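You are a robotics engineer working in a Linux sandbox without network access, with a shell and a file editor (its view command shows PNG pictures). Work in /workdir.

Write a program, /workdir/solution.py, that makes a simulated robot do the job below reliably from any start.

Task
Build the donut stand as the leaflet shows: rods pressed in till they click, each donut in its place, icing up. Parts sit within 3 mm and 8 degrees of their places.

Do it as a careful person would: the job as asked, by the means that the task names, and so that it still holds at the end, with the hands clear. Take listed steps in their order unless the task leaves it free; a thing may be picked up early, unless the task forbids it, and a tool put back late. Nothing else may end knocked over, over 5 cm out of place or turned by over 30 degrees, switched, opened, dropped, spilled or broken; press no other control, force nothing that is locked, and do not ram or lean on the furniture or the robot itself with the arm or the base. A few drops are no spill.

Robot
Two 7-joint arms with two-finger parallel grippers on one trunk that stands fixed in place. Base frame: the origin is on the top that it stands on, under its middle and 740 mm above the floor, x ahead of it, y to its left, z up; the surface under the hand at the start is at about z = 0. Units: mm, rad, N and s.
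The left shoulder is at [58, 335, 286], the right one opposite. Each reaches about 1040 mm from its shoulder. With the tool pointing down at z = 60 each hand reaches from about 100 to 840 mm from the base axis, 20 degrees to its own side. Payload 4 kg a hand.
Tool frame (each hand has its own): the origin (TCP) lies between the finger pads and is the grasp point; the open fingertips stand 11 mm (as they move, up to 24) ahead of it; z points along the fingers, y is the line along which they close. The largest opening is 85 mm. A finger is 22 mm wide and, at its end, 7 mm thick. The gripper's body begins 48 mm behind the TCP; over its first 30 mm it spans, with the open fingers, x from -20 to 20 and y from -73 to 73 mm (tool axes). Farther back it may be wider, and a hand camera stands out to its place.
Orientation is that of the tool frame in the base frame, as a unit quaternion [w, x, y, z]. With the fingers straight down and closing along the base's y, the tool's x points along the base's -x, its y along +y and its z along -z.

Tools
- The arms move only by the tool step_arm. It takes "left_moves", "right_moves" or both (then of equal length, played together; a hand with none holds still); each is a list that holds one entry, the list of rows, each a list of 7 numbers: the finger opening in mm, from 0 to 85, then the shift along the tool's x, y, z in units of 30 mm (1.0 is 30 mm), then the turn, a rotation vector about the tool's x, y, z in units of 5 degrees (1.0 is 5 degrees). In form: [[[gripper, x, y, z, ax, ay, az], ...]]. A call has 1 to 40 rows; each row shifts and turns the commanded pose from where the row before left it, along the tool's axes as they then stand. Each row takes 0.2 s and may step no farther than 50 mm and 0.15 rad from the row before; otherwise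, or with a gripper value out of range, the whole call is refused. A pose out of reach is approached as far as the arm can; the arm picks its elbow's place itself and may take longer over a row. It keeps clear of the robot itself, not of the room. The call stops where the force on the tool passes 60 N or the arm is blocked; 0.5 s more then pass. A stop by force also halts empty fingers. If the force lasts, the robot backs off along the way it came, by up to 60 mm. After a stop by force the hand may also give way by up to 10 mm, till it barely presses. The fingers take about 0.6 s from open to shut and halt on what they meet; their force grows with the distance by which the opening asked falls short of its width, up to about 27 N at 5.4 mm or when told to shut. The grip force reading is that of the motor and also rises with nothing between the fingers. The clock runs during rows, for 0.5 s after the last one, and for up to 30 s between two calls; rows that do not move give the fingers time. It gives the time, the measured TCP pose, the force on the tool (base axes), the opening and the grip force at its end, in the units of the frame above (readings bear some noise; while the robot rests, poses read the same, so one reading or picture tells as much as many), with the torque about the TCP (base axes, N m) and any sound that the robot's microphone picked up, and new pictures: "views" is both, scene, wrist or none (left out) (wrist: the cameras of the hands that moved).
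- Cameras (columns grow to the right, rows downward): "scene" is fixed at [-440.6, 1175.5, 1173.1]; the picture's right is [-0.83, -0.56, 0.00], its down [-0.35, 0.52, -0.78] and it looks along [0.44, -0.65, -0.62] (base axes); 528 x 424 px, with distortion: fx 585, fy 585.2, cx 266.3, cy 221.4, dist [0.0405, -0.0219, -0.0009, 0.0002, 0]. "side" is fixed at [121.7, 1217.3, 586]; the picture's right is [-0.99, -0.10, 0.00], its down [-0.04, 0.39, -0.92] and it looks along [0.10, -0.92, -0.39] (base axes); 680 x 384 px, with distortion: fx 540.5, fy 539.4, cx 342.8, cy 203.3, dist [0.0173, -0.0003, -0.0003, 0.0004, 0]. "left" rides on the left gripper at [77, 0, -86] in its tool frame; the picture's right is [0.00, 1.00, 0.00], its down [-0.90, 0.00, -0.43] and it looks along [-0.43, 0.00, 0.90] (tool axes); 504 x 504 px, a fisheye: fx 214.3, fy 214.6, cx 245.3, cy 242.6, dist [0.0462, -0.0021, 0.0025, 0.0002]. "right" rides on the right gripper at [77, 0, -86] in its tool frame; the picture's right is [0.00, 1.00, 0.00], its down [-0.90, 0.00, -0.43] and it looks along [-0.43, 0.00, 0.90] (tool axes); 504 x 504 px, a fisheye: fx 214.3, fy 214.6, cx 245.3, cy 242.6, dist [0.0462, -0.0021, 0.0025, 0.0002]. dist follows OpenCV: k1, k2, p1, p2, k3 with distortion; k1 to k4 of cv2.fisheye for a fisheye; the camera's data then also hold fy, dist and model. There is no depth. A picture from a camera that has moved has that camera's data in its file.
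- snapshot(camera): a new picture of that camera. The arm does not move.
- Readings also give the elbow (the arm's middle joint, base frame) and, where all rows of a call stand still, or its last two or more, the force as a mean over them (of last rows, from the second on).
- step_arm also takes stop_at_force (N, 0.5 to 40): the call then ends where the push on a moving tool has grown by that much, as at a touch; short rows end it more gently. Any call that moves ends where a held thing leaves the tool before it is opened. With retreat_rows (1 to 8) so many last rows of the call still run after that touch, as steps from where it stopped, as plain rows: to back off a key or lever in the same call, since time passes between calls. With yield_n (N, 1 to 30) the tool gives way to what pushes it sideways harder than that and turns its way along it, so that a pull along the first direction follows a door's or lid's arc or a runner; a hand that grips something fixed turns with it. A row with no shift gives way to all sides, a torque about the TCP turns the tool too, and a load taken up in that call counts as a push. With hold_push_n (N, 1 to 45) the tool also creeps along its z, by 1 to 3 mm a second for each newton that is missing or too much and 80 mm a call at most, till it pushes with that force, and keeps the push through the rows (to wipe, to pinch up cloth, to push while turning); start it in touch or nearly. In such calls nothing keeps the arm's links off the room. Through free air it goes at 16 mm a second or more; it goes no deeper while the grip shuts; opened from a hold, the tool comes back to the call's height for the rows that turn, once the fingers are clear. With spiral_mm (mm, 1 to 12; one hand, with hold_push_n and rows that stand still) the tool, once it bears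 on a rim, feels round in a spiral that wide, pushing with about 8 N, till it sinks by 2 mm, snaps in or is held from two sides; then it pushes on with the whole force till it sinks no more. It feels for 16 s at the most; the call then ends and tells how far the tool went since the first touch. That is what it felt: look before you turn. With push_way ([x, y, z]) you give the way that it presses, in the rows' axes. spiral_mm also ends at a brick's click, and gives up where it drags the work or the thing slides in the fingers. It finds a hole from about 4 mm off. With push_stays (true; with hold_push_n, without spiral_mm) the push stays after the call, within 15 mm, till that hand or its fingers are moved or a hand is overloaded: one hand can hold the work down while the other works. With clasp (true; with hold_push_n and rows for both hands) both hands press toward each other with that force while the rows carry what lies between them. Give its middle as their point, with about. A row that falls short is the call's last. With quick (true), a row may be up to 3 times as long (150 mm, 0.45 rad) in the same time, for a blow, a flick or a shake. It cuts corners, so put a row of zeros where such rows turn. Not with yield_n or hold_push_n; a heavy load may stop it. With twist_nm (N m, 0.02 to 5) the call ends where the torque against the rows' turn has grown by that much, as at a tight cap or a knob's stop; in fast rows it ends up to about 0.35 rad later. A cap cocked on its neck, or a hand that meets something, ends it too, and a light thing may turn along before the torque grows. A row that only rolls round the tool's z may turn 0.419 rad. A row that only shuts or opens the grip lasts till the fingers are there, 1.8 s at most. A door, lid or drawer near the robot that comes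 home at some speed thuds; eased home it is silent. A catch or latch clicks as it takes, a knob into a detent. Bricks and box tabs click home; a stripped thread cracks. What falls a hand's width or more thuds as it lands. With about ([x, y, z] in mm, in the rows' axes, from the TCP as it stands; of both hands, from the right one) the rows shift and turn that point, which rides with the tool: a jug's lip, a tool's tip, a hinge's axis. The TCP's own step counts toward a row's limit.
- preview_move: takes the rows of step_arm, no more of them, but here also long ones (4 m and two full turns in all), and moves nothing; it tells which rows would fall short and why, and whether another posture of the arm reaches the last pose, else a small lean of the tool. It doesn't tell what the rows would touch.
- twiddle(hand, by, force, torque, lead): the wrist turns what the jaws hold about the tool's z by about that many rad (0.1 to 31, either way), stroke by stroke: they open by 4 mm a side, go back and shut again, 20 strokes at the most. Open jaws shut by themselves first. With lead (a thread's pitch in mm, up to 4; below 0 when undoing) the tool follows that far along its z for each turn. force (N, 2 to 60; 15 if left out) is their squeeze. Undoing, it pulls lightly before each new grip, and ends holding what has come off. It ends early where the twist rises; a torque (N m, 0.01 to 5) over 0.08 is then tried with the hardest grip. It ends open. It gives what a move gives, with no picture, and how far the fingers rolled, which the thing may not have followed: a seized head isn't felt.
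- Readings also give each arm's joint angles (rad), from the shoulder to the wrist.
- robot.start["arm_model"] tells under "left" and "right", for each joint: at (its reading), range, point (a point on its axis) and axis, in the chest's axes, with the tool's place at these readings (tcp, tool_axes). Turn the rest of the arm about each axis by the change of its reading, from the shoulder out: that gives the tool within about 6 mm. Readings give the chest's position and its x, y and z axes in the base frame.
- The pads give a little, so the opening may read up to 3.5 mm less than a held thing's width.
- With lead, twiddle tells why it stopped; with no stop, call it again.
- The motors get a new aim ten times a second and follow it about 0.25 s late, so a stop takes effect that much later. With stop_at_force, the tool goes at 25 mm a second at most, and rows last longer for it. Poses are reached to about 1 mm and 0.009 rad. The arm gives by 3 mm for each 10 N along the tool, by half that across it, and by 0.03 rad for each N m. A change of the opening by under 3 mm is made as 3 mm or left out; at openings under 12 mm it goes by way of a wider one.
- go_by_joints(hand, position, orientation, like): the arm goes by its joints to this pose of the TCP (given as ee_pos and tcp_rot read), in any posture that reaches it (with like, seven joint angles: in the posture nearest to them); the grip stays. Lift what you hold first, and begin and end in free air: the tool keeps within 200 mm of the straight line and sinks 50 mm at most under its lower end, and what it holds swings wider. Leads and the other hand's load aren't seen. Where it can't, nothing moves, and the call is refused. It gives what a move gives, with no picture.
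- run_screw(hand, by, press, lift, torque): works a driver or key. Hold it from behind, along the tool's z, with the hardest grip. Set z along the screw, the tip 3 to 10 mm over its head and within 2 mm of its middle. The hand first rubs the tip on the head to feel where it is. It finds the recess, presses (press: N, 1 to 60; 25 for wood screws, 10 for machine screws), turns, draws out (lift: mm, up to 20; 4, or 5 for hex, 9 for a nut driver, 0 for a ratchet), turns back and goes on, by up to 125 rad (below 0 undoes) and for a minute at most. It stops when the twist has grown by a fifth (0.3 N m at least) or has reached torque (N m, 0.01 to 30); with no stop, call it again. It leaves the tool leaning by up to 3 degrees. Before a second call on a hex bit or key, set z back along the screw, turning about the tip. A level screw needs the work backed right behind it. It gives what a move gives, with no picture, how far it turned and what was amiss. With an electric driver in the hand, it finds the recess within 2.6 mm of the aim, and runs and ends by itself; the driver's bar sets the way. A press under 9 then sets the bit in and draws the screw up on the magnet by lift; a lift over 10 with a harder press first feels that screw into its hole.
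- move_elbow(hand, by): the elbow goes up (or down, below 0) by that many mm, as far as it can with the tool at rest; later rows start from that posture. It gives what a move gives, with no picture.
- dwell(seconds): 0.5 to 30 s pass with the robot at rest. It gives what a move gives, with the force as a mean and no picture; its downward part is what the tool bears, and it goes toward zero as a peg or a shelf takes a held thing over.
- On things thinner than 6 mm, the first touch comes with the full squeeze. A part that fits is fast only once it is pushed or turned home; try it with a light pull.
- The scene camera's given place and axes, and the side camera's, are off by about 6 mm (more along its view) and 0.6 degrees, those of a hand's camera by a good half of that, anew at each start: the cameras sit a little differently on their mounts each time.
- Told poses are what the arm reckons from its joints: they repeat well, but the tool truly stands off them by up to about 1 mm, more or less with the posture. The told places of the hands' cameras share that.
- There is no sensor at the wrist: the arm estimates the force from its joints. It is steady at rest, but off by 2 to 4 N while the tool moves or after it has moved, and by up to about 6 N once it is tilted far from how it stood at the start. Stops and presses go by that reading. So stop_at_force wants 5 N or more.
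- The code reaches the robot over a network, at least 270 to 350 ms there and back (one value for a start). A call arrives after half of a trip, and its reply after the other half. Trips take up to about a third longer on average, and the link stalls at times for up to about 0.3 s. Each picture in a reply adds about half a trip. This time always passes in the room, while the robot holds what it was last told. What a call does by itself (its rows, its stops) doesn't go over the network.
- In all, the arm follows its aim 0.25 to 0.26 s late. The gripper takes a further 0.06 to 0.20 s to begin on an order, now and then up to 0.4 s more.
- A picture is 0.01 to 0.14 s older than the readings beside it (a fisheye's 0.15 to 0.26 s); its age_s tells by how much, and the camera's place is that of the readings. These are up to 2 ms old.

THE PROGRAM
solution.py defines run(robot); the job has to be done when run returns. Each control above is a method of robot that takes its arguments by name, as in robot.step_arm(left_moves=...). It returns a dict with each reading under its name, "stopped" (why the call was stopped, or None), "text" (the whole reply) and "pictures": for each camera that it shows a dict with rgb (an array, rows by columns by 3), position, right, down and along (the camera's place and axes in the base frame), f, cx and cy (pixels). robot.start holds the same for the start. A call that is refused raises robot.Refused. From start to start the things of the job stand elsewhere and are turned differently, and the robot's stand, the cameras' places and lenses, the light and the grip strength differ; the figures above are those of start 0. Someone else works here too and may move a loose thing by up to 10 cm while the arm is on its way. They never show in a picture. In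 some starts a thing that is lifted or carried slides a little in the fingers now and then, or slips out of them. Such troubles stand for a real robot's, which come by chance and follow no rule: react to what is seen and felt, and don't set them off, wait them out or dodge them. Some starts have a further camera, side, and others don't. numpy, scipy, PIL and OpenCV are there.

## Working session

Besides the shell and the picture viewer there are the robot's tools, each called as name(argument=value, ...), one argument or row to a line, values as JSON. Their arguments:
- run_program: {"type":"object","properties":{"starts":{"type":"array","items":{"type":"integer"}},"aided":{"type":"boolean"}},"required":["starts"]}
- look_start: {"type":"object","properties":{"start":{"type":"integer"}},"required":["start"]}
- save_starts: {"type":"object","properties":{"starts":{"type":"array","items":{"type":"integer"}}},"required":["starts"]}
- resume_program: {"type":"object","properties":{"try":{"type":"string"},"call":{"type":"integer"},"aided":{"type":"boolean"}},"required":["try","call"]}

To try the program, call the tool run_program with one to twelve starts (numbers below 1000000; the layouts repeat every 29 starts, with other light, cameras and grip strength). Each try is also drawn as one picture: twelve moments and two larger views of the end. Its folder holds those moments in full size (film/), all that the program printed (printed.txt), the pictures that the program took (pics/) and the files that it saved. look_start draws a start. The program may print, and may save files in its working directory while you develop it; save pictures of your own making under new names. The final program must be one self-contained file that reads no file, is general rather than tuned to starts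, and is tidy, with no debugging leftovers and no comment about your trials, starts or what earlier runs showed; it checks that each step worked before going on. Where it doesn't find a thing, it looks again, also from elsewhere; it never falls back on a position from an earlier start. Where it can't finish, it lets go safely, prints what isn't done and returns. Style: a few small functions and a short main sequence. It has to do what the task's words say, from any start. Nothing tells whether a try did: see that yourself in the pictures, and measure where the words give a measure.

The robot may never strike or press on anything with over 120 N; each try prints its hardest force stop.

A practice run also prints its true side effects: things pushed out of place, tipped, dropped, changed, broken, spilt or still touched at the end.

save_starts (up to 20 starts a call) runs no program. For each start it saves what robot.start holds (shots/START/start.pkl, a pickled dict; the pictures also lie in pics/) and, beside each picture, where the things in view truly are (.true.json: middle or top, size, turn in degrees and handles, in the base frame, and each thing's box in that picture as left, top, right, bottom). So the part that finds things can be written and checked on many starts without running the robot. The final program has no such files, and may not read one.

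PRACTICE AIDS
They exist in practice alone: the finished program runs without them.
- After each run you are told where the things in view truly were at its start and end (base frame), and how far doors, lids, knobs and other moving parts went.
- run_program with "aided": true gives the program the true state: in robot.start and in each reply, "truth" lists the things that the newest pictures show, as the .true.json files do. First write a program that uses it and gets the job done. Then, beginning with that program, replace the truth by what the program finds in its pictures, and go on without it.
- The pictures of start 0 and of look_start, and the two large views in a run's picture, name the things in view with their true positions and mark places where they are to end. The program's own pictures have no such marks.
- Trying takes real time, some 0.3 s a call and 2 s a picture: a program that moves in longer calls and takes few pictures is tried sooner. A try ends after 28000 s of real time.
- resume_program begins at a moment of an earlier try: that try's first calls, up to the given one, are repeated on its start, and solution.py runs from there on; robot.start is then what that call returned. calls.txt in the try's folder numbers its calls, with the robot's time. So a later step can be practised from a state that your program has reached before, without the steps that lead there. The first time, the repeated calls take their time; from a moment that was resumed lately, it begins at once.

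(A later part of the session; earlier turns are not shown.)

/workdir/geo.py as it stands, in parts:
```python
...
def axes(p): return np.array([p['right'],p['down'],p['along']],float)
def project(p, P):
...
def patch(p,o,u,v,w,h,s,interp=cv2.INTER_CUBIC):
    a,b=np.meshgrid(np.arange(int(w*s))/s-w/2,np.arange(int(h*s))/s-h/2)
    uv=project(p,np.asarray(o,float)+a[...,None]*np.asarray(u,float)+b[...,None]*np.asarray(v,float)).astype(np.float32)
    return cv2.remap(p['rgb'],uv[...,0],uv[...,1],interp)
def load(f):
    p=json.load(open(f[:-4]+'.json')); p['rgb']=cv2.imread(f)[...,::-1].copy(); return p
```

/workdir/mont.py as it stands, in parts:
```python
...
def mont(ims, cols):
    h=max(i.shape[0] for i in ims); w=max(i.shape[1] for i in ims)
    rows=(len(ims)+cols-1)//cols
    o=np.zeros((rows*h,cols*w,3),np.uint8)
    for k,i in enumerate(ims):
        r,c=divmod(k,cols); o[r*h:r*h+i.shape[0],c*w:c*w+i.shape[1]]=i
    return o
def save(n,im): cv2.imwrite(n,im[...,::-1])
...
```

View /workdir/v/a.png

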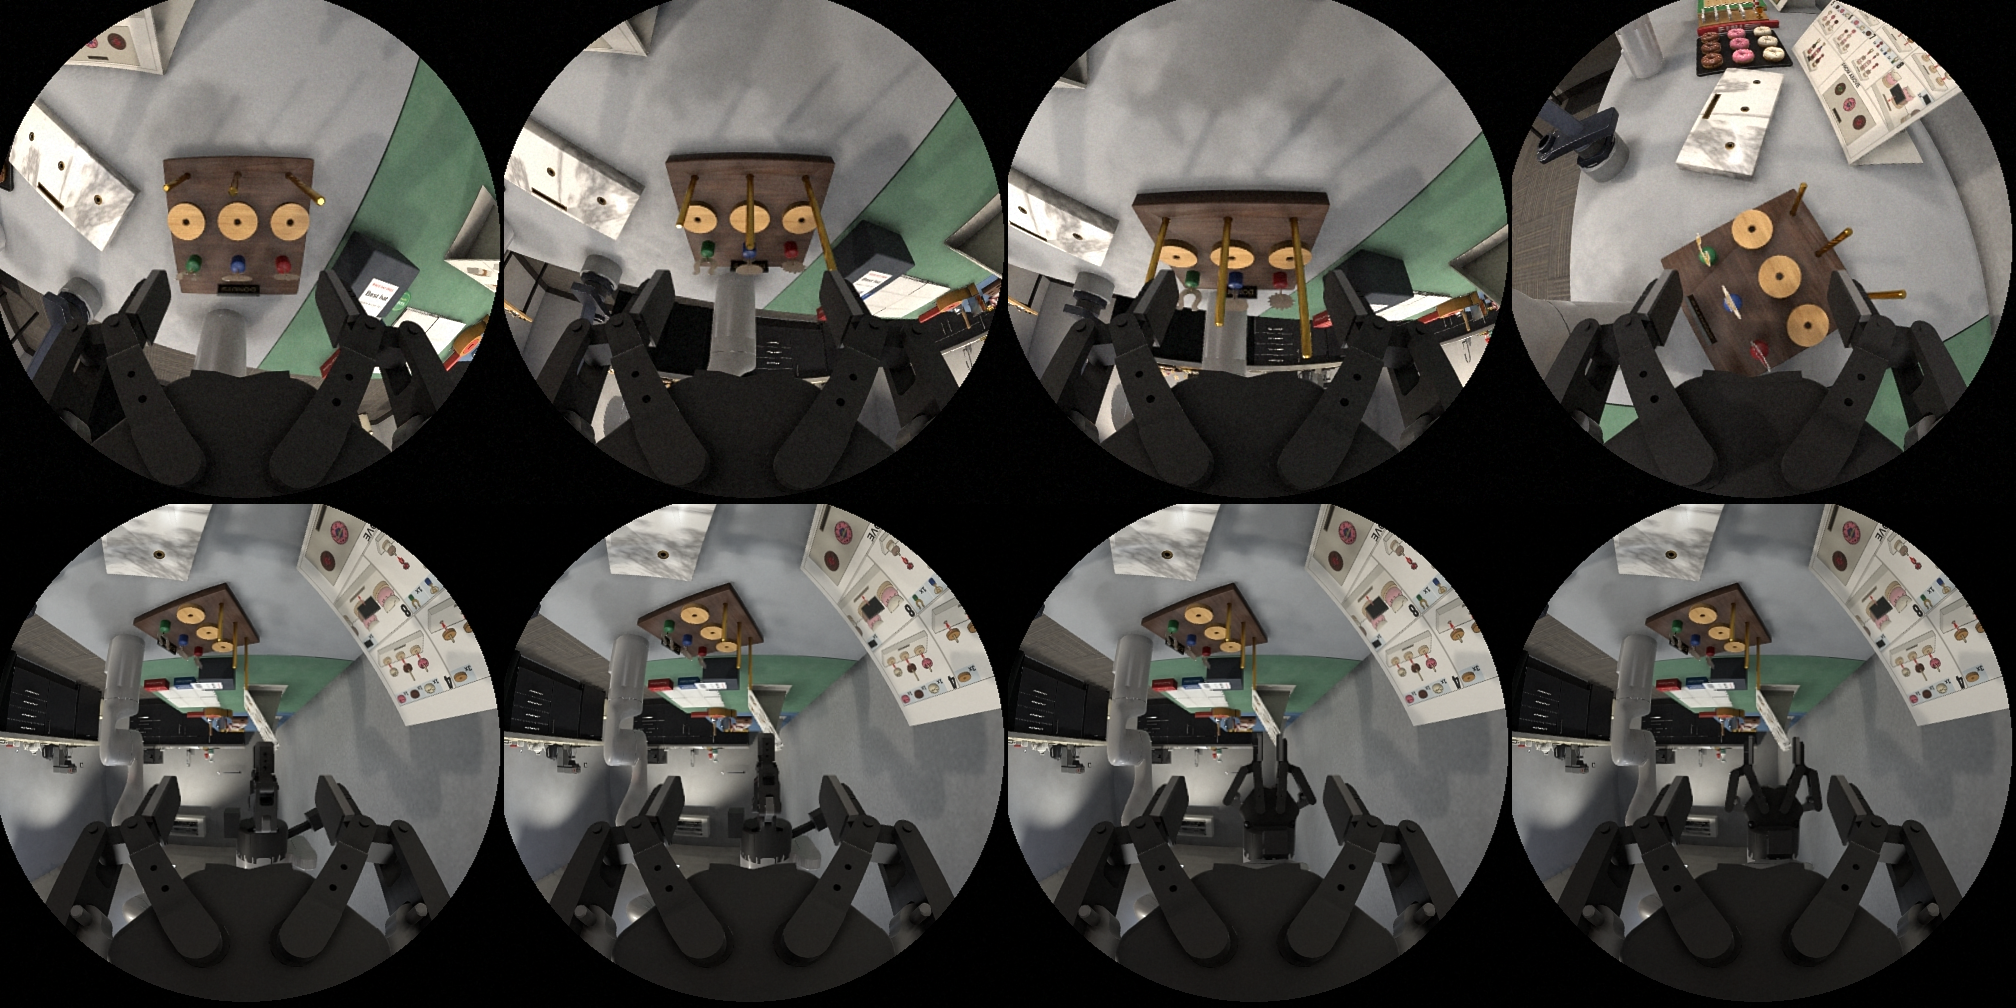

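```bash
cd /workdir; python3 -c "
from geo import *; from mont import *
ims=[]
def grid(im,s,w,h,z0):
    im=cv2.convertScaleAbs((255*(im/255.)**0.55).astype(np.uint8))
    for x in range(-120,121,20):
        c=int((x+w/2)*s); cv2.line(im,(c,0),(c,im.shape[0]),(0,255,255) if x else (255,0,0),1) if x%40==0 else 0; cv2.putText(im,str(x),(c,12),0,.4,(255,255,0))
    for z in range(-240,41,20):
        c=int((z-z0+h/2)*s); cv2.line(im,(0,c),(im.shape[1],c),(0,255,255) if z else (255,0,0),1) if z%40==0 else 0; cv2.putText(im,str(z),(0,c),0,.4,(255,255,0))
    return im
for i,h in ((0,'left'),(1,'right'),(6,'right')):
    s=st(i); p=s['pictures']['side']; t=np.array(s[h+'_ee_pos'])
    print(p['position'],t)
    ims.append(grid(patch(p,t+[0,0,100],[-1,0,0],[0,0,-1],240,280,2.5),2.5,240,280,-100))
p=load('runs/006_start0/pics/060_left.png'); t=np.array([400,-150,300.])
ims.append(grid(patch(p,t+[0,0,100],[1,0,0],[0,0,-1],240,280,2.5),2.5,240,280,-100))
for n in ('065','067'):
    p=load(f'runs/006_start0/pics/{n}_left.png')
    ims.append(grid(patch(p,t+[0,0,100],[1,0,0],[0,0,-1],240,280,2.5),2.5,240,280,-100))
save('v/a.png',mont(ims,3))
"
```

```text
[ 121.7 1217.3  586. ] [495.  223.8 246.3]
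[ -508.6 -1142.1   639.3] [ 393.7 -488.2  348.6]
[   98.4 -1183.1   436. ] [451.2 -89.7 245.2]
```

View /workdir/v/a.png

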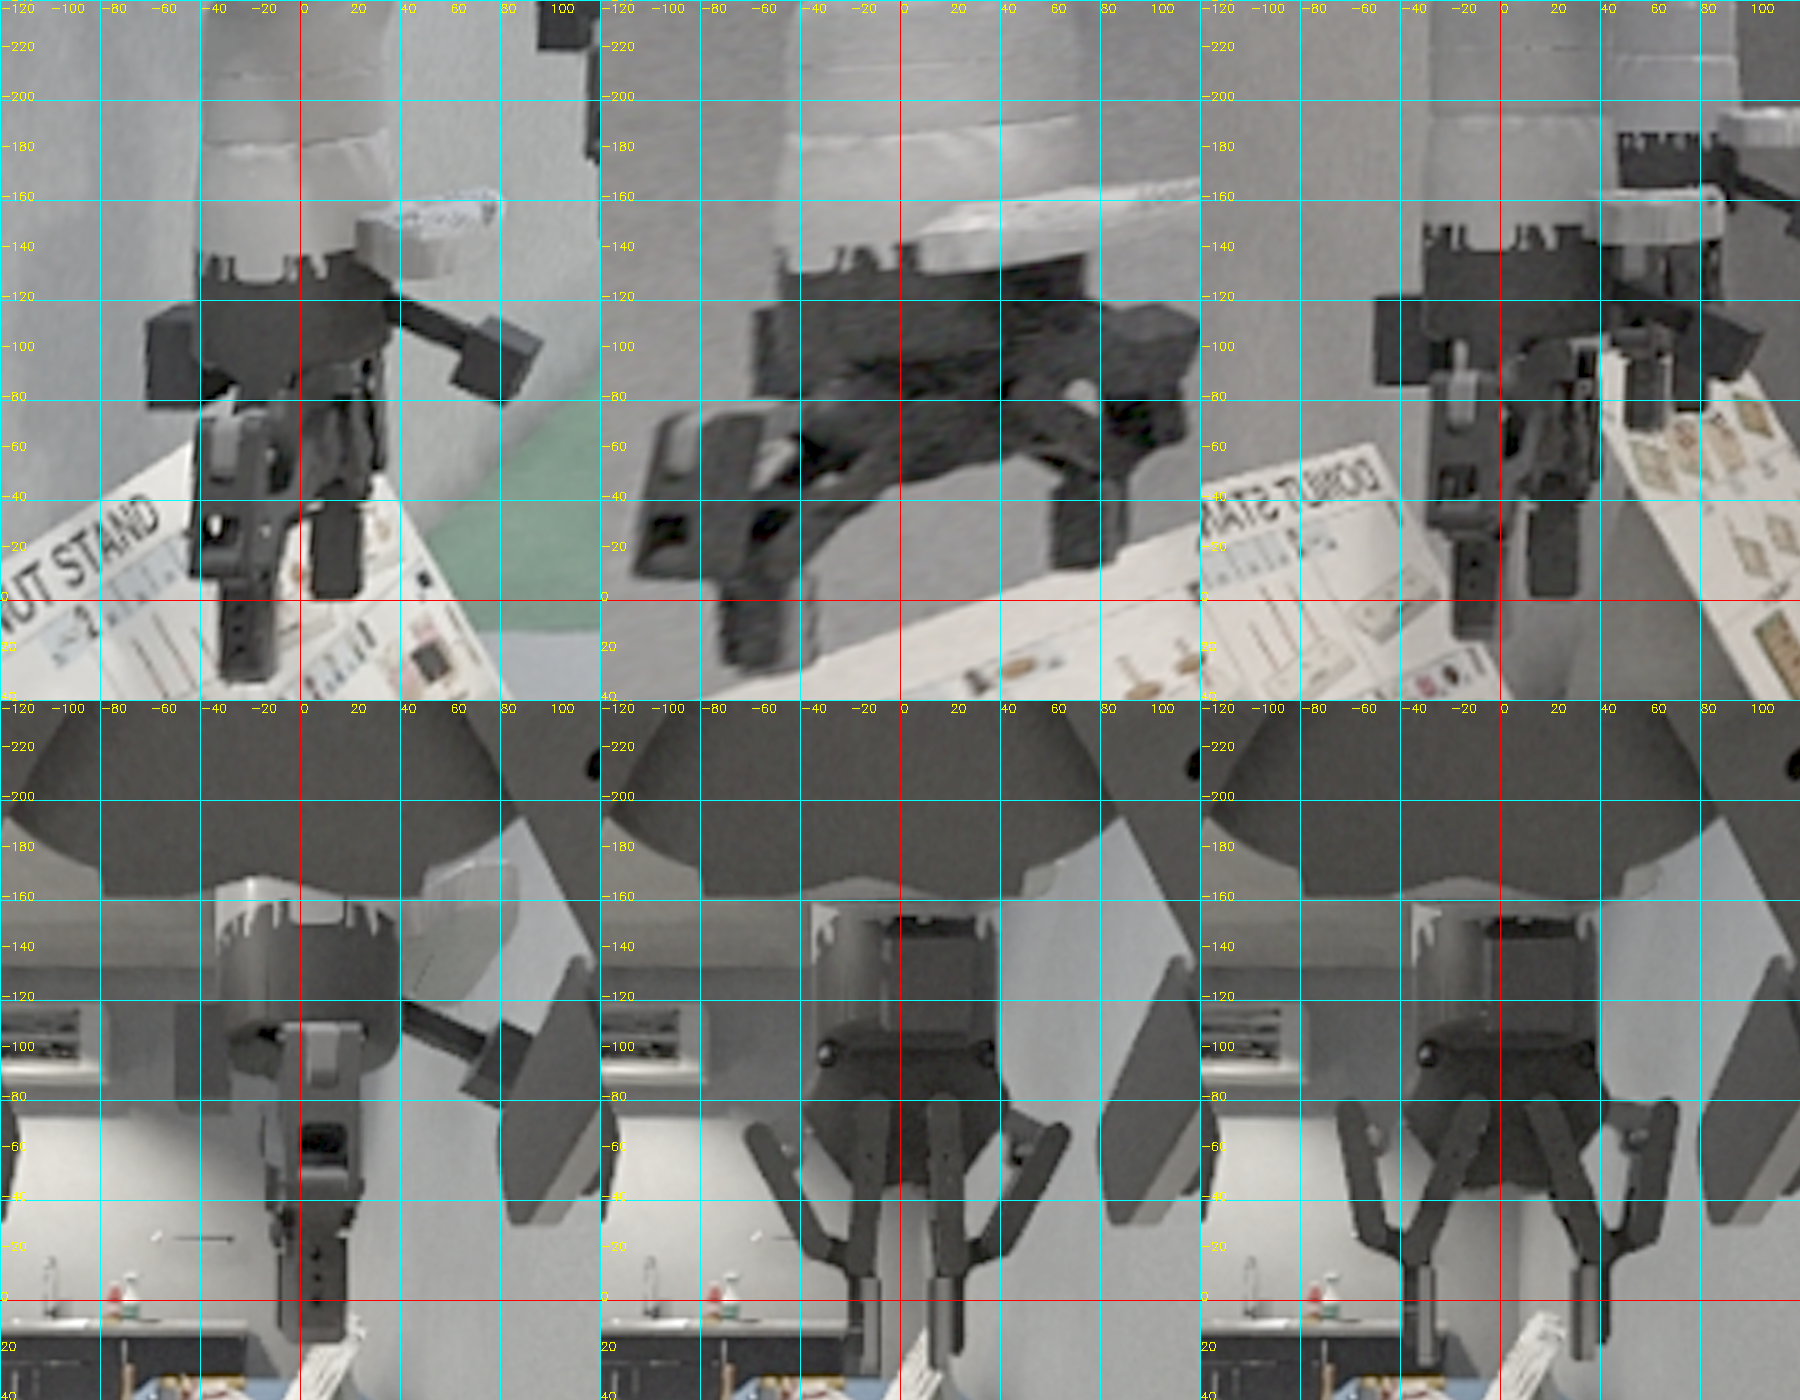

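```bash
cd /workdir
python3 -c "
from geo import *; from mont import *
import glob
d='runs/006_start0/pics/'
a=np.radians(-113); u=np.array([np.cos(a),np.sin(a),0]); v=np.array([-np.sin(a),np.cos(a),0])
ims=[]
for n in ('007','011','018','022','029','036'):
    p=load(d+n+'_right.png')
    im=patch(p,[279,38,24],u,-v,310,155,3)
    ims.append(im)
save('v/a.png',mont(ims,2))
"
```

```text
(no output)
```

View /workdir/v/a.png

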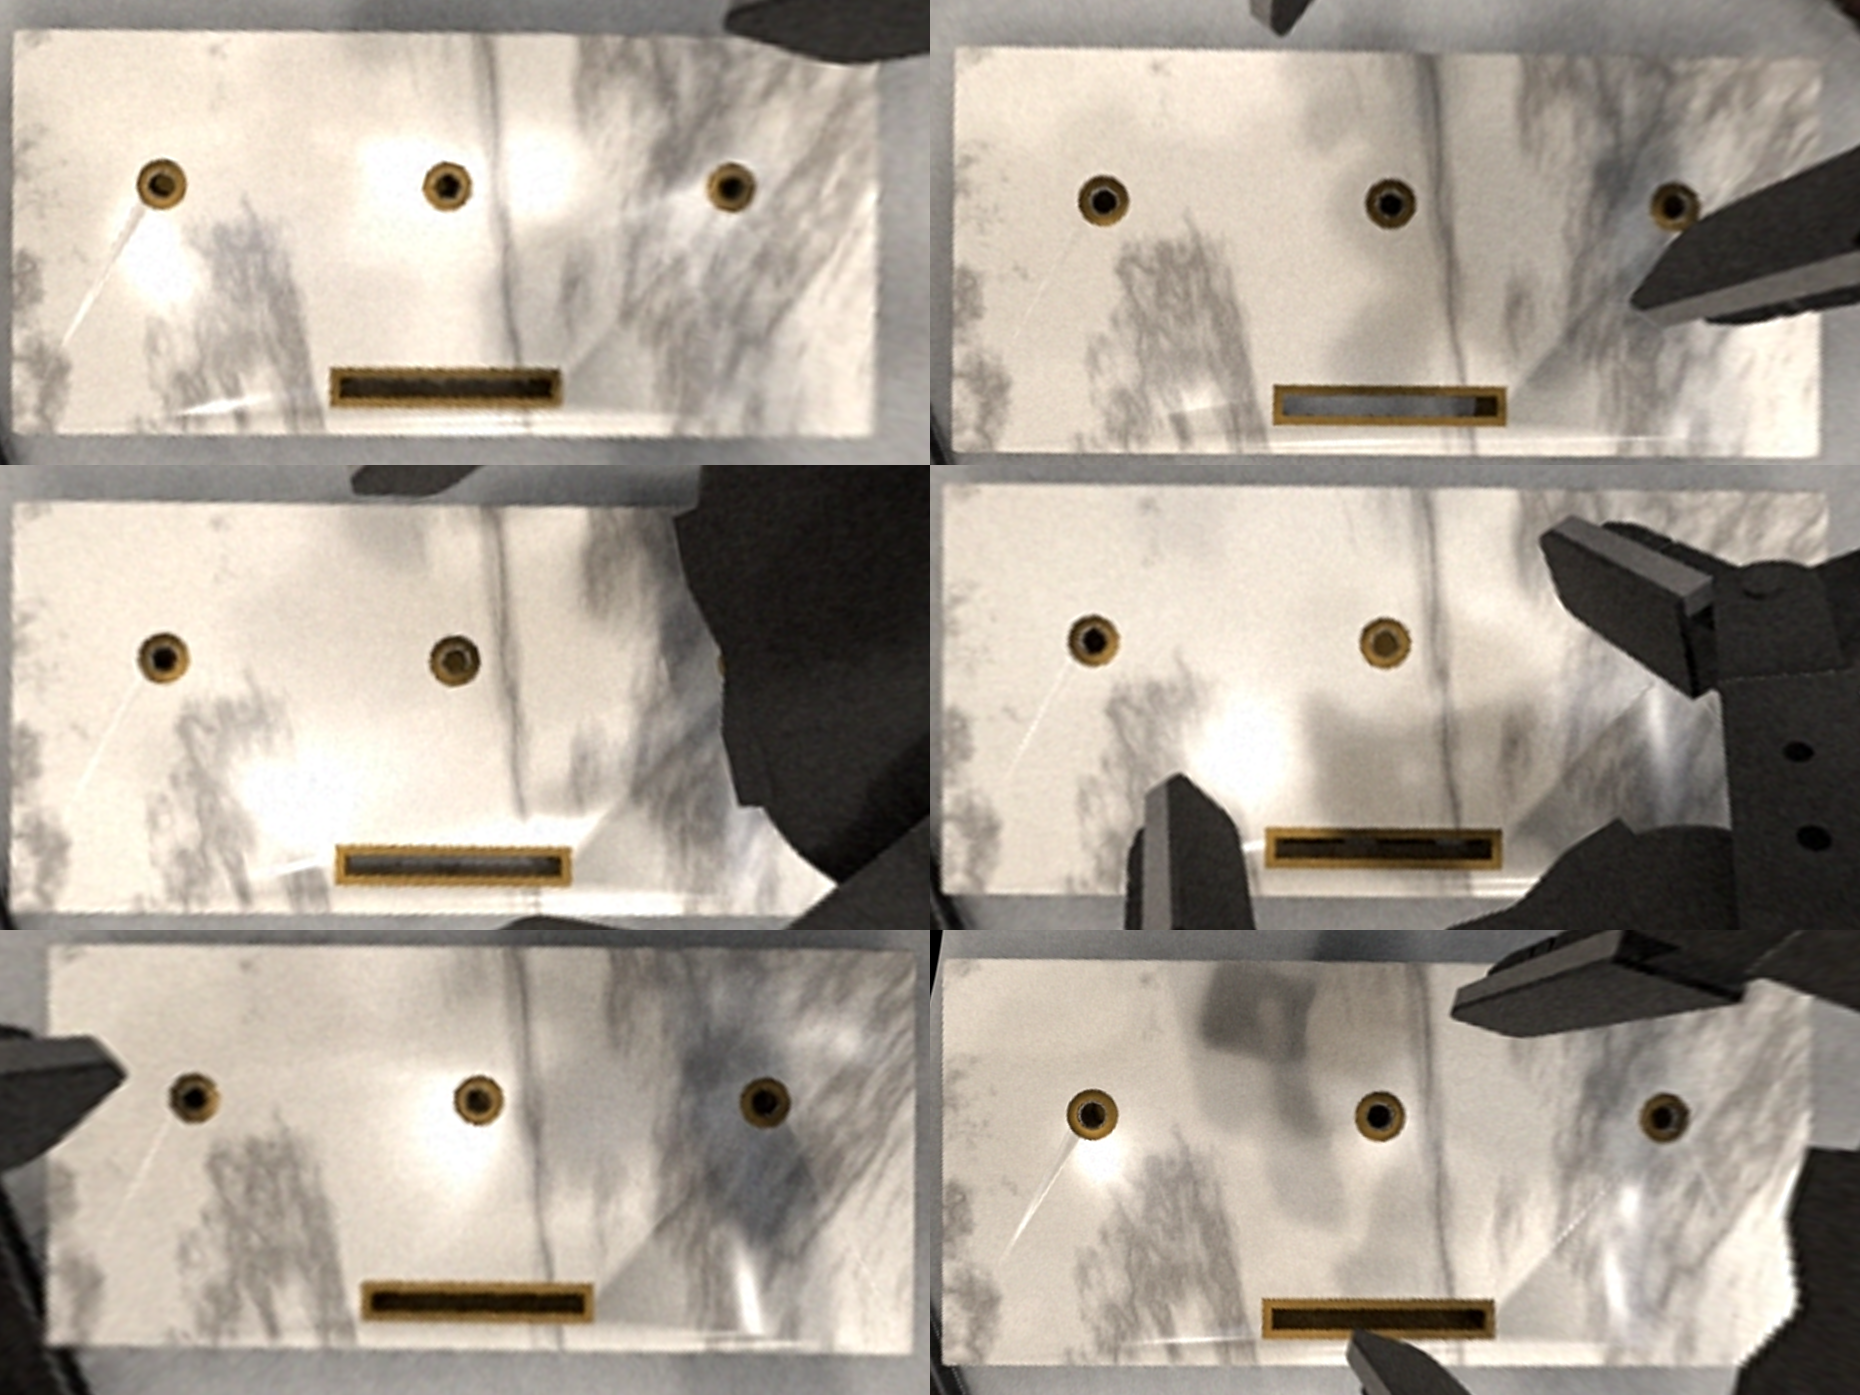

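```bash
cd /workdir; cat > cal.py <<'E'
from geo import *
from scipy.optimize import least_squares
from scipy.ndimage import map_coordinates, gaussian_filter
CAM=np.array([77.,0,-86])
_a=np.radians(25.5); CAX=np.array([[0,1,0],[-np.cos(_a),0,-np.sin(_a)],[-np.sin(_a),0,np.cos(_a)]])
def corr(p,d):
    q=dict(p); A=axes(p); q['position']=np.asarray(p['position'])+np.asarray(d[:3])@A
    B=Rot.from_rotvec(np.radians(d[3:6])).as_matrix().T@A
    q['right'],q['down'],q['along']=B; return q
def circle(c,r,n=24):
    t=np.arange(n)*2*np.pi/n; N=np.stack([np.cos(t),np.sin(t),0*t],1); return np.asarray(c,float)+r*N, N
def rect(c,w,h,step=4):
    P=[];N=[]
    for s in (-1,1):
        for x in np.linspace(-w/2+2,w/2-2,max(2,int(w/step))): P.append([x,s*h/2,0]); N.append([0,s,0])
        for y in np.linspace(-h/2+2,h/2-2,max(2,int(h/step))): P.append([s*w/2,y,0]); N.append([s,0,0])
    return np.asarray(c,float)+np.array(P), np.array(N,float)
def place(P,x): return Rot.from_euler('z',x[2],degrees=True).apply(P)+[x[0],x[1],0]
def search(p,G,P,N,rng,T=None):
    a=project(p,P); 
    if T is None: T=np.cross(N,[0,0,1.])
    t=project(p,P+.1*T)-a; n=np.stack([t[:,1],-t[:,0]],1); n/=np.linalg.norm(n,axis=1,keepdims=True)
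    n*=np.sign(((project(p,P+.1*N)-a)*n).sum(1))[:,None]
    s=np.arange(-rng-.5,rng+.51,.25); q=a[:,None]+s[None,:,None]*n[:,None]
    v=map_coordinates(G,[q[...,1],q[...,0]],order=3,mode='nearest'); g=v[:,4:]-v[:,:-4]; s=s[2:-2]
    k=np.clip(g.argmax(1),1,len(s)-2); i=np.arange(len(k)); l,m,r=g[i,k-1],g[i,k],g[i,k+1]
    o=s[k]+.25*np.clip(.5*(l-r)/(l-2*m+r-1e-9),-1,1)
    return a+o[:,None]*n,n,m
def base_model(g):
    pitch,hy,r,sy,sw,sh=g
    parts=[circle([k*pitch,hy,24],r) for k in (-1,0,1)]+[rect([0,sy,24],sw,sh)]
    return np.vstack([a for a,b in parts]),np.vstack([b for a,b in parts])
if __name__=='__main__':
    d='runs/006_start0/pics/'
    pics=[load(d+n+'_right.png') for n in '007 011 014 018 022 025 029 032 036'.split()]
    G=[gaussian_filter(p['rgb'][...,2].astype(float),.6) for p in pics]
    g0=np.array([95,16,8.4,-51,78,14.])
    xs=[]
    for p,Gi in zip(pics,G):
        P,N=base_model(g0); best=None
        for dx in np.arange(-12,13,1.5):
            for dy in np.arange(-12,13,1.5):
                x=[279+dx,38+dy,-113]; a=project(p,place(P+1.5*N,x)); b=project(p,place(P-1.5*N,x))
                s=(map_coordinates(Gi,a.T[::-1],order=1)-map_coordinates(Gi,b.T[::-1],order=1)).mean()
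                if best is None or s>best[0]: best=(s,x)
        xs.append(best[1])
    obs=[]
    for p,Gi,x in zip(pics,G,xs):
        P,N=base_model(g0)
        for rng in (3,2,1.5):
            q,n,m=search(p,Gi,place(P,x),place(N,[0,0,x[2]]),rng); w=m>20
            f=lambda x:((project(p,place(P,x))-q)*n).sum(1)[w]
            r=least_squares(f,x,loss='cauchy',f_scale=.3); x=r.x
        obs.append((q,n,w)); print(np.round(x,2),w.mean().round(2),np.median(abs(r.fun)).round(2))
    def f(z,free=True):
        g=z[9:15].copy(); g[1]=16; P,N=base_model(np.r_[g[:4],g0[4:]]) ; 
        P0,N0=base_model(g0); P[72:]+=N0[72:]*np.array([(g[4]-78)/2,(g[5]-14)/2,0]); P[:,2]+=z[15]
        return [((project(corr(p,z[:6]),place(P,z[6:9]))-q)*n).sum(1)[w] for p,(q,n,w) in zip(pics,obs)]
    r=least_squares(lambda z:np.concatenate(f(z)+[[z[10]-16]]),np.r_[np.zeros(6),279,38,-113,g0,0],loss='cauchy',f_scale=.3)
    print(np.round(r.x,2)); print([np.median(abs(a)).round(2) for a in f(r.x)])
    print(np.sqrt(np.diag(np.linalg.inv(r.jac.T@r.jac))).round(2))
    P,N=base_model(np.r_[r.x[9:13],78,14]); P[:,2]+=r.x[15]
    for p,(q,n,w) in zip(pics,obs):
        print(least_squares(lambda x:((project(corr(p,r.x[:6]),place(P,x))-q)*n).sum(1)[w],r.x[6:9],loss='cauchy',f_scale=.3).x.round(2))
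    np.save('d0r.npy',r.x[:6])
E
python3 cal.py
```

```text
[ 280.91   44.04 -113.38] 1.0 0.17
[ 273.84   42.26 -113.57] 0.97 0.27
[ 271.43   38.79 -113.44] 1.0 0.2
[ 275.91   43.44 -113.62] 0.86 0.45
[ 281.32   41.49 -113.68] 0.84 0.48
[ 284.08   37.39 -113.41] 1.0 0.2
[ 281.48   32.01 -113.47] 1.0 0.17
[ 284.77   36.82 -113.37] 1.0 0.15
[ 280.38   43.21 -113.26] 0.97 0.3
[ 1.0100e+00  3.6600e+00  3.5100e+00 -4.9000e-01  1.8000e-01 -4.9000e-01
  2.7803e+02  3.7870e+01 -1.1289e+02  9.4980e+01  1.6000e+01  8.2900e+00
 -5.1080e+01  7.7380e+01  1.3460e+01 -1.1000e-01]
[np.float64(0.15), np.float64(0.13), np.float64(0.14), np.float64(0.17), np.float64(0.12), np.float64(0.12), np.float64(0.12), np.float64(0.18), np.float64(0.14)]
[0.39 0.49 0.46 0.11 0.11 0.13 0.11 0.1  0.15 0.4  1.   0.06 0.31 0.49
 0.16 0.44]
[ 277.89   37.93 -112.83]
[ 277.98   37.86 -112.95]
[ 277.98   38.04 -112.92]
[ 277.89   37.95 -112.93]
[ 277.89   37.73 -112.98]
[ 278.01   37.84 -112.88]
[ 278.01   37.63 -112.87]
[ 277.95   38.03 -112.82]
[ 278.18   37.93 -112.85]
```

```bash
cd /workdir
python3 -c "
from cal import *; from mont import *
d0=np.load('d0r.npy')
d='runs/006_start0/pics/'
a=np.radians(-70.2); u=np.array([np.cos(a),np.sin(a),0]); v=np.array([-np.sin(a),np.cos(a),0]); Z=np.array([0,0,1.])
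c=np.array([294,-280.5,0])
def g(im,s,w,h,x0,y0,step=10):
    im=(255*(im/255.)**0.6).astype(np.uint8)
    for x in range(-200,201,step):
        cc=int((x-x0+w/2)*s); cv2.line(im,(cc,0),(cc,im.shape[0]),(0,255,255),1) if x%(2*step)==0 else 0; cv2.putText(im,str(x),(cc,12),0,.4,(255,255,0)) if x%(2*step)==0 else 0
    for y in range(-200,201,step):
        cc=int((y0-y+h/2)*s); cv2.line(im,(0,cc),(im.shape[1],cc),(0,255,255),1) if y%(2*step)==0 else 0; cv2.putText(im,str(y),(0,cc),0,.4,(255,255,0)) if y%(2*step)==0 else 0
    return im
p=corr(load(d+'041_right.png'),d0); p2=corr(load(d+'048_right.png'),d0);p3=corr(load('runs/004_start0/pics/012_right.png'),d0)
p4=corr(load('runs/004_start0/pics/005_right.png'),d0)
ims=[g(patch(p4,c+20*Z-30*v,u,-v,220,240,3.5),3.5,220,240,0,-30), g(patch(p2,c+60*v+100*Z,u,-Z,220,200,3.5),3.5,220,200,0,100)]
save('v/a.png',mont(ims,2))
"
```

```text
(no output)
```

View /workdir/v/a.png

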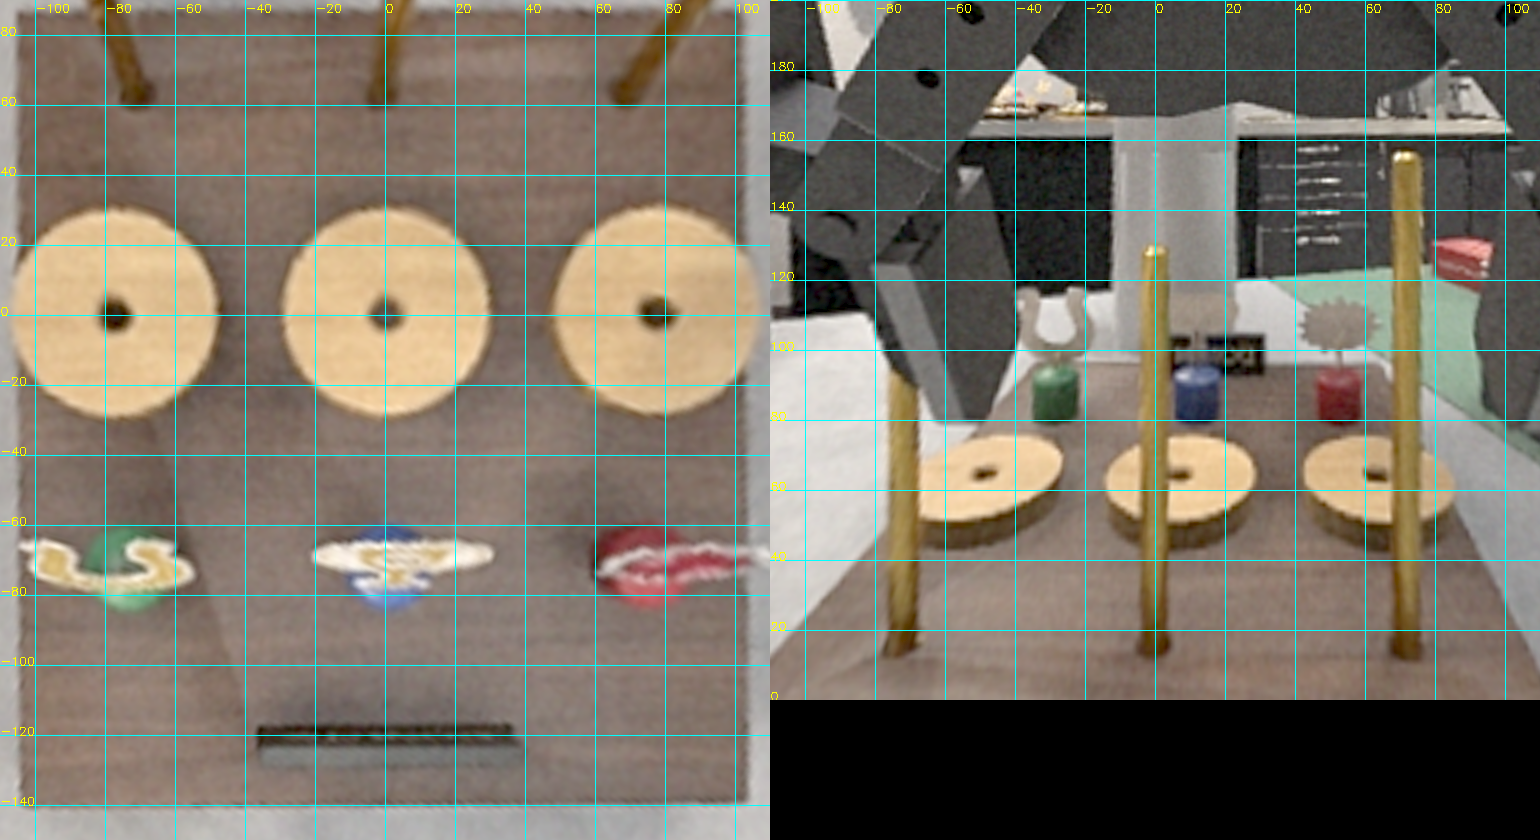

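```bash
cd /workdir; cat > gridv.py <<'E'
from cal import *; from mont import *
def gridv(p,c,u,v,x0,y0,w,h,s,step=10,gam=.6):
    im=patch(p,c+x0*u+y0*v,u,-v,w,h,s)
    im=(255*(im/255.)**gam).astype(np.uint8); o=im.copy()
    for x in range(-300,301,step):
        cc=int(round((x-x0+w/2)*s)); cv2.line(o,(cc,0),(cc,im.shape[0]),(0,255,255),1); cv2.putText(im,str(x),(cc,12),0,.35,(255,255,0)) 
    for y in range(-300,301,step):
        cc=int(round((y0-y+h/2)*s)); cv2.line(o,(0,cc),(im.shape[1],cc),(0,255,255),1); cv2.putText(im,str(y),(0,cc),0,.35,(255,255,0))
    return cv2.addWeighted(im,.7,o,.3,0)
E
python3 -c "
from gridv import *
d0=np.load('d0r.npy')
d='runs/006_start0/pics/'
a=np.radians(-70.2); u=np.array([np.cos(a),np.sin(a),0]); v=np.array([-np.sin(a),np.cos(a),0]); Z=np.array([0,0,1.])
c=np.array([294,-280.5,0])
P={n:corr(load(d+n+'_right.png'),d0) for n in ('041','045','048','053')}
P.update({n:corr(load('runs/004_start0/pics/'+n+'_right.png'),d0) for n in ('005','009','012','018')})
ims=[gridv(P[n],c+64*v,u,Z,0,90,180,170,3.3) for n in ('048','005','053')]
ims+=[gridv(P[n],c-118*v,u,Z,0,35,90,50,6.6,5,.4) for n in ('041','012','018')]
ims2=[gridv(P[n],c-70*v,u,Z,0,45,180,90,3.3) for n in ('048',)]+[gridv(P['018'],c-70*u,v,Z,-70,45,90,45,6.6,5),gridv(P['018'],c,v,Z,-70,45,90,45,6.6,5)]
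save('v/a.png',np.vstack([mont(ims[:3],3),mont(ims[3:],3),mont(ims2,3)]))
"
```

```text
(no output)
```

View /workdir/v/a.png

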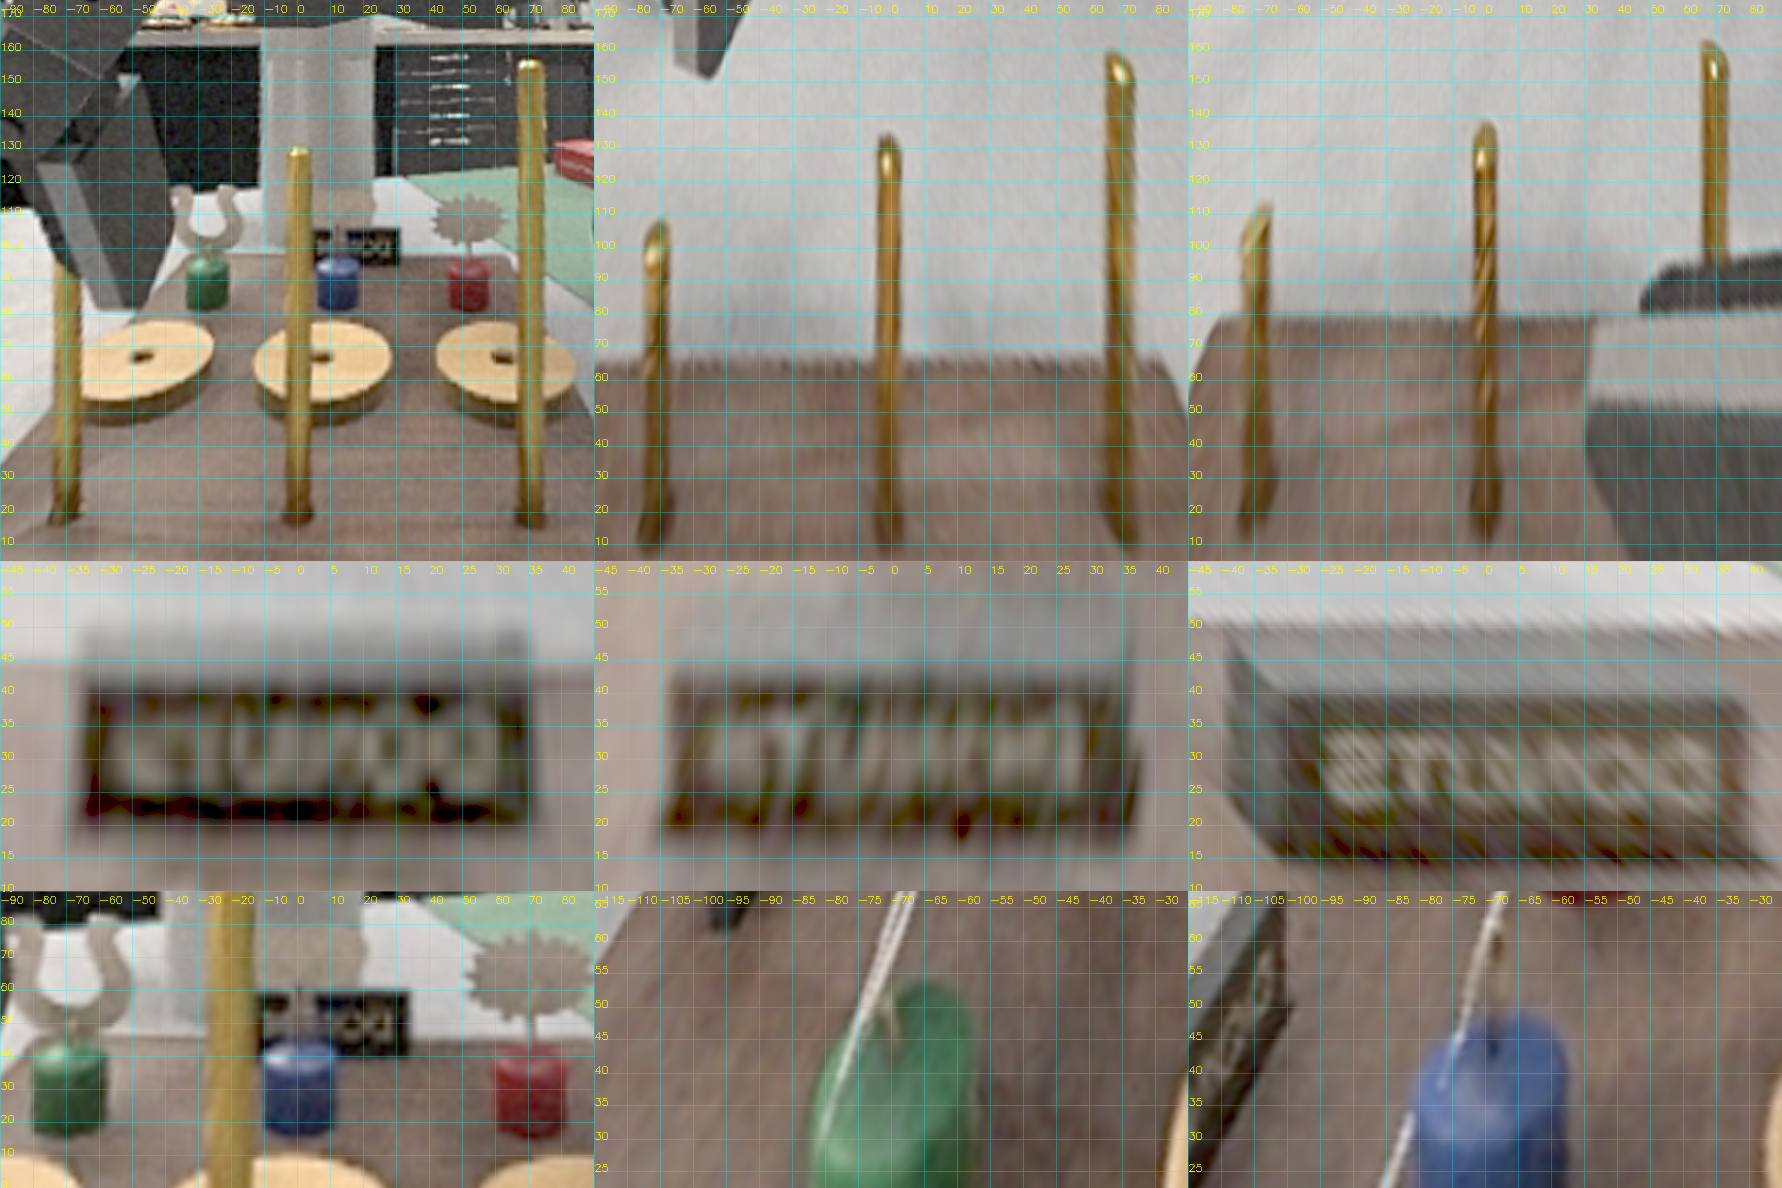

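```bash
cd /workdir
cat > mv2.py <<'E'
import numpy as np, cv2
from scipy.spatial.transform import Rotation as Rot
DOWN=Rot.from_quat([0,1,0,0])
def rot(q): return Rot.from_quat([q[1],q[2],q[3],q[0]])
def ori(yaw=0,pitch=0): return Rot.from_euler('ZY',[yaw,-pitch],degrees=True)*DOWN
def ik(side,p,R):
    s=1 if side=='left' else -1
    w=np.asarray(p)-309.5*R.apply([0,0,1])-[60,330*s,286]; d=np.linalg.norm(w); az=np.arctan2(w[1],w[0])
    q4=np.pi-np.arccos(np.clip((421**2+314**2-d*d)/(2*421*314),-1,1))
    q2=np.arccos(w[2]/d)-np.arcsin(314*np.sin(q4)/d)
    a,b,c=(Rot.from_euler('ZY',[az,q2+q4]).inv()*R*Rot.from_euler('z',np.pi)).as_euler('ZYZ')
    return [float(x) for x in (-s*az,q2,0,q4,s*a,b,s*c)]
def at(f,x,y,z): return Rot.from_euler('z',f[2],degrees=True).apply([x,y,z])+[f[0],f[1],0]
SKIP=('chest','ee_pos','tcp_rot','wrist_force','ft_torque','gripper_width','finger_force','time_s','elbow','joint angles','joints allow')
class Arm:
    def __init__(s,robot,side):
        s.robot=robot; s.side=side; s.take(robot.start); s.grip=min(85,s.width); s.c,s.C=s.p,s.R
    def take(s,r):
        s.r=r; s.p=np.array(r[s.side+'_ee_pos'],float); s.R=rot(r[s.side+'_tcp_rot']); s.width=r[s.side+'_gripper_width']; s.F=np.array(r[s.side+'_wrist_force'])
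    def log(s,tag):
        r=s.r
        print(f"{tag:8s}{s.side[0]} t{r['time_s']:.0f} p{s.p} e{np.round(s.p-s.c,1)} a{np.round(np.degrees((s.R*s.C.inv()).as_rotvec()),1)} F{s.F} w{s.width} g{r[s.side+'_finger_force']}",' | '.join(l for l in r['text'].split('\n') if not any(k in l for k in SKIP)))
    def rows(s,way,step=40,turn=0.14):
        p,R=s.c,s.C; out=[]
        for q,S in way:
            q=np.asarray(q,float); w=(R.inv()*S).as_rotvec()
            n=max(1,int(np.ceil(max(np.linalg.norm(q-p)/step,np.linalg.norm(w)/turn))))
            for k in range(n):
                Rk=R*Rot.from_rotvec(w*k/n)
                out.append([s.grip,*(Rk.inv().apply((q-p)/n)/30),*(np.degrees(w/n)/5)])
            p,R=q,S
        return [[float(x) for x in r] for r in out]
    def go(s,p,R=None,step=40,grip=None,tag='go',**kw):
        if grip is not None: s.grip=grip
        R=s.C if R is None else R
        r=s.robot.step_arm(**{s.side+'_moves':[s.rows([(p,R)],step)]},**kw); s.take(r); s.c,s.C=np.asarray(p,float),R
        s.log(tag)
        if r['stopped'] or 'hold_push_n' in kw: s.c=s.p
        return r
    def still(s,n=3,grip=None,tag='still',**kw):
        if grip is not None: s.grip=grip
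        r=s.robot.step_arm(**{s.side+'_moves':[[[s.grip,0,0,0,0,0,0]]*n]},**kw); s.take(r); s.log(tag)
        if r['stopped'] or 'hold_push_n' in kw: s.c=s.p
        return r
    def jump(s,p,R):
        q=R.as_quat(); like=ik(s.side,p,R)
        r=s.robot.go_by_joints(hand=s.side,position=[float(x) for x in p],orientation=[float(x) for x in (q[3],*q[:3])],like=like)
        s.take(r); s.c,s.C=np.asarray(p,float),R; s.log('jump'); print('   like',np.round(like,2),r[s.side+'_joint angles'])
    def look(s): return s.robot.snapshot(camera=s.side)['pictures'][s.side]
RACK=(294,-280.5,-70.2); BASE=(278.9,37.5,-112.9); Z=np.array([0,0,1.])
E
cat mv2.py > solution.py; cat >> solution.py <<'E'
def run(robot):
    L=Arm(robot,'left'); R=Arm(robot,'right')
    L.jump((200,650,350),ori(-120))
    for rx,top,bx,mode in ((70,156,0,0),(0,130,-95,1),(-70,103,95,2)):
        g=at(RACK,rx,64,top-15); O=ori(-160)
        R.jump(g+Z*(300-g[2]),O); R.go(g+Z*45,grip=40); R.look(); R.go(g); R.still(1,grip=0,tag='shut'); R.look()
        R.go(g+Z*25,step=8,tag='lift'); R.go(g+Z*180); R.look()
        h=at(BASE,bx,15,0); O=ori(-113 if bx==0 else -113)
        R.go(h+Z*(g[2]+180),O); R.go(h+Z*(g[2]+40)); R.look()
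        if mode==0:
            R.go(h+Z*(g[2]-10),step=5,stop_at_force=6,tag='touch'); R.look()
            for f in (10,20,30,40): R.still(8,hold_push_n=f,tag=f'push{f}')
        elif mode==1:
            R.go(h+Z*(g[2]+40)+[1.5,0,0]); R.go(h+Z*(g[2]-10)+[1.5,0,0],step=5,stop_at_force=6,tag='touch')
            R.still(8,hold_push_n=25,spiral_mm=4,tag='spiral')
        else:
            R.go(h+Z*(g[2]+40)+[0,2.5,0]); R.go(h+Z*(g[2]-10)+[0,2.5,0],step=5,stop_at_force=6,tag='touch')
            R.still(8,hold_push_n=25,spiral_mm=4,tag='spiral')
        R.look()
        R.go(R.c+Z*4,step=2,stop_at_force=5,tag='pull')
        R.still(1,grip=40,tag='open'); R.go(R.c+Z*50); R.look(); R.go(R.c*[1,1,0]+Z*260)
E
```

```text
(no output)
```

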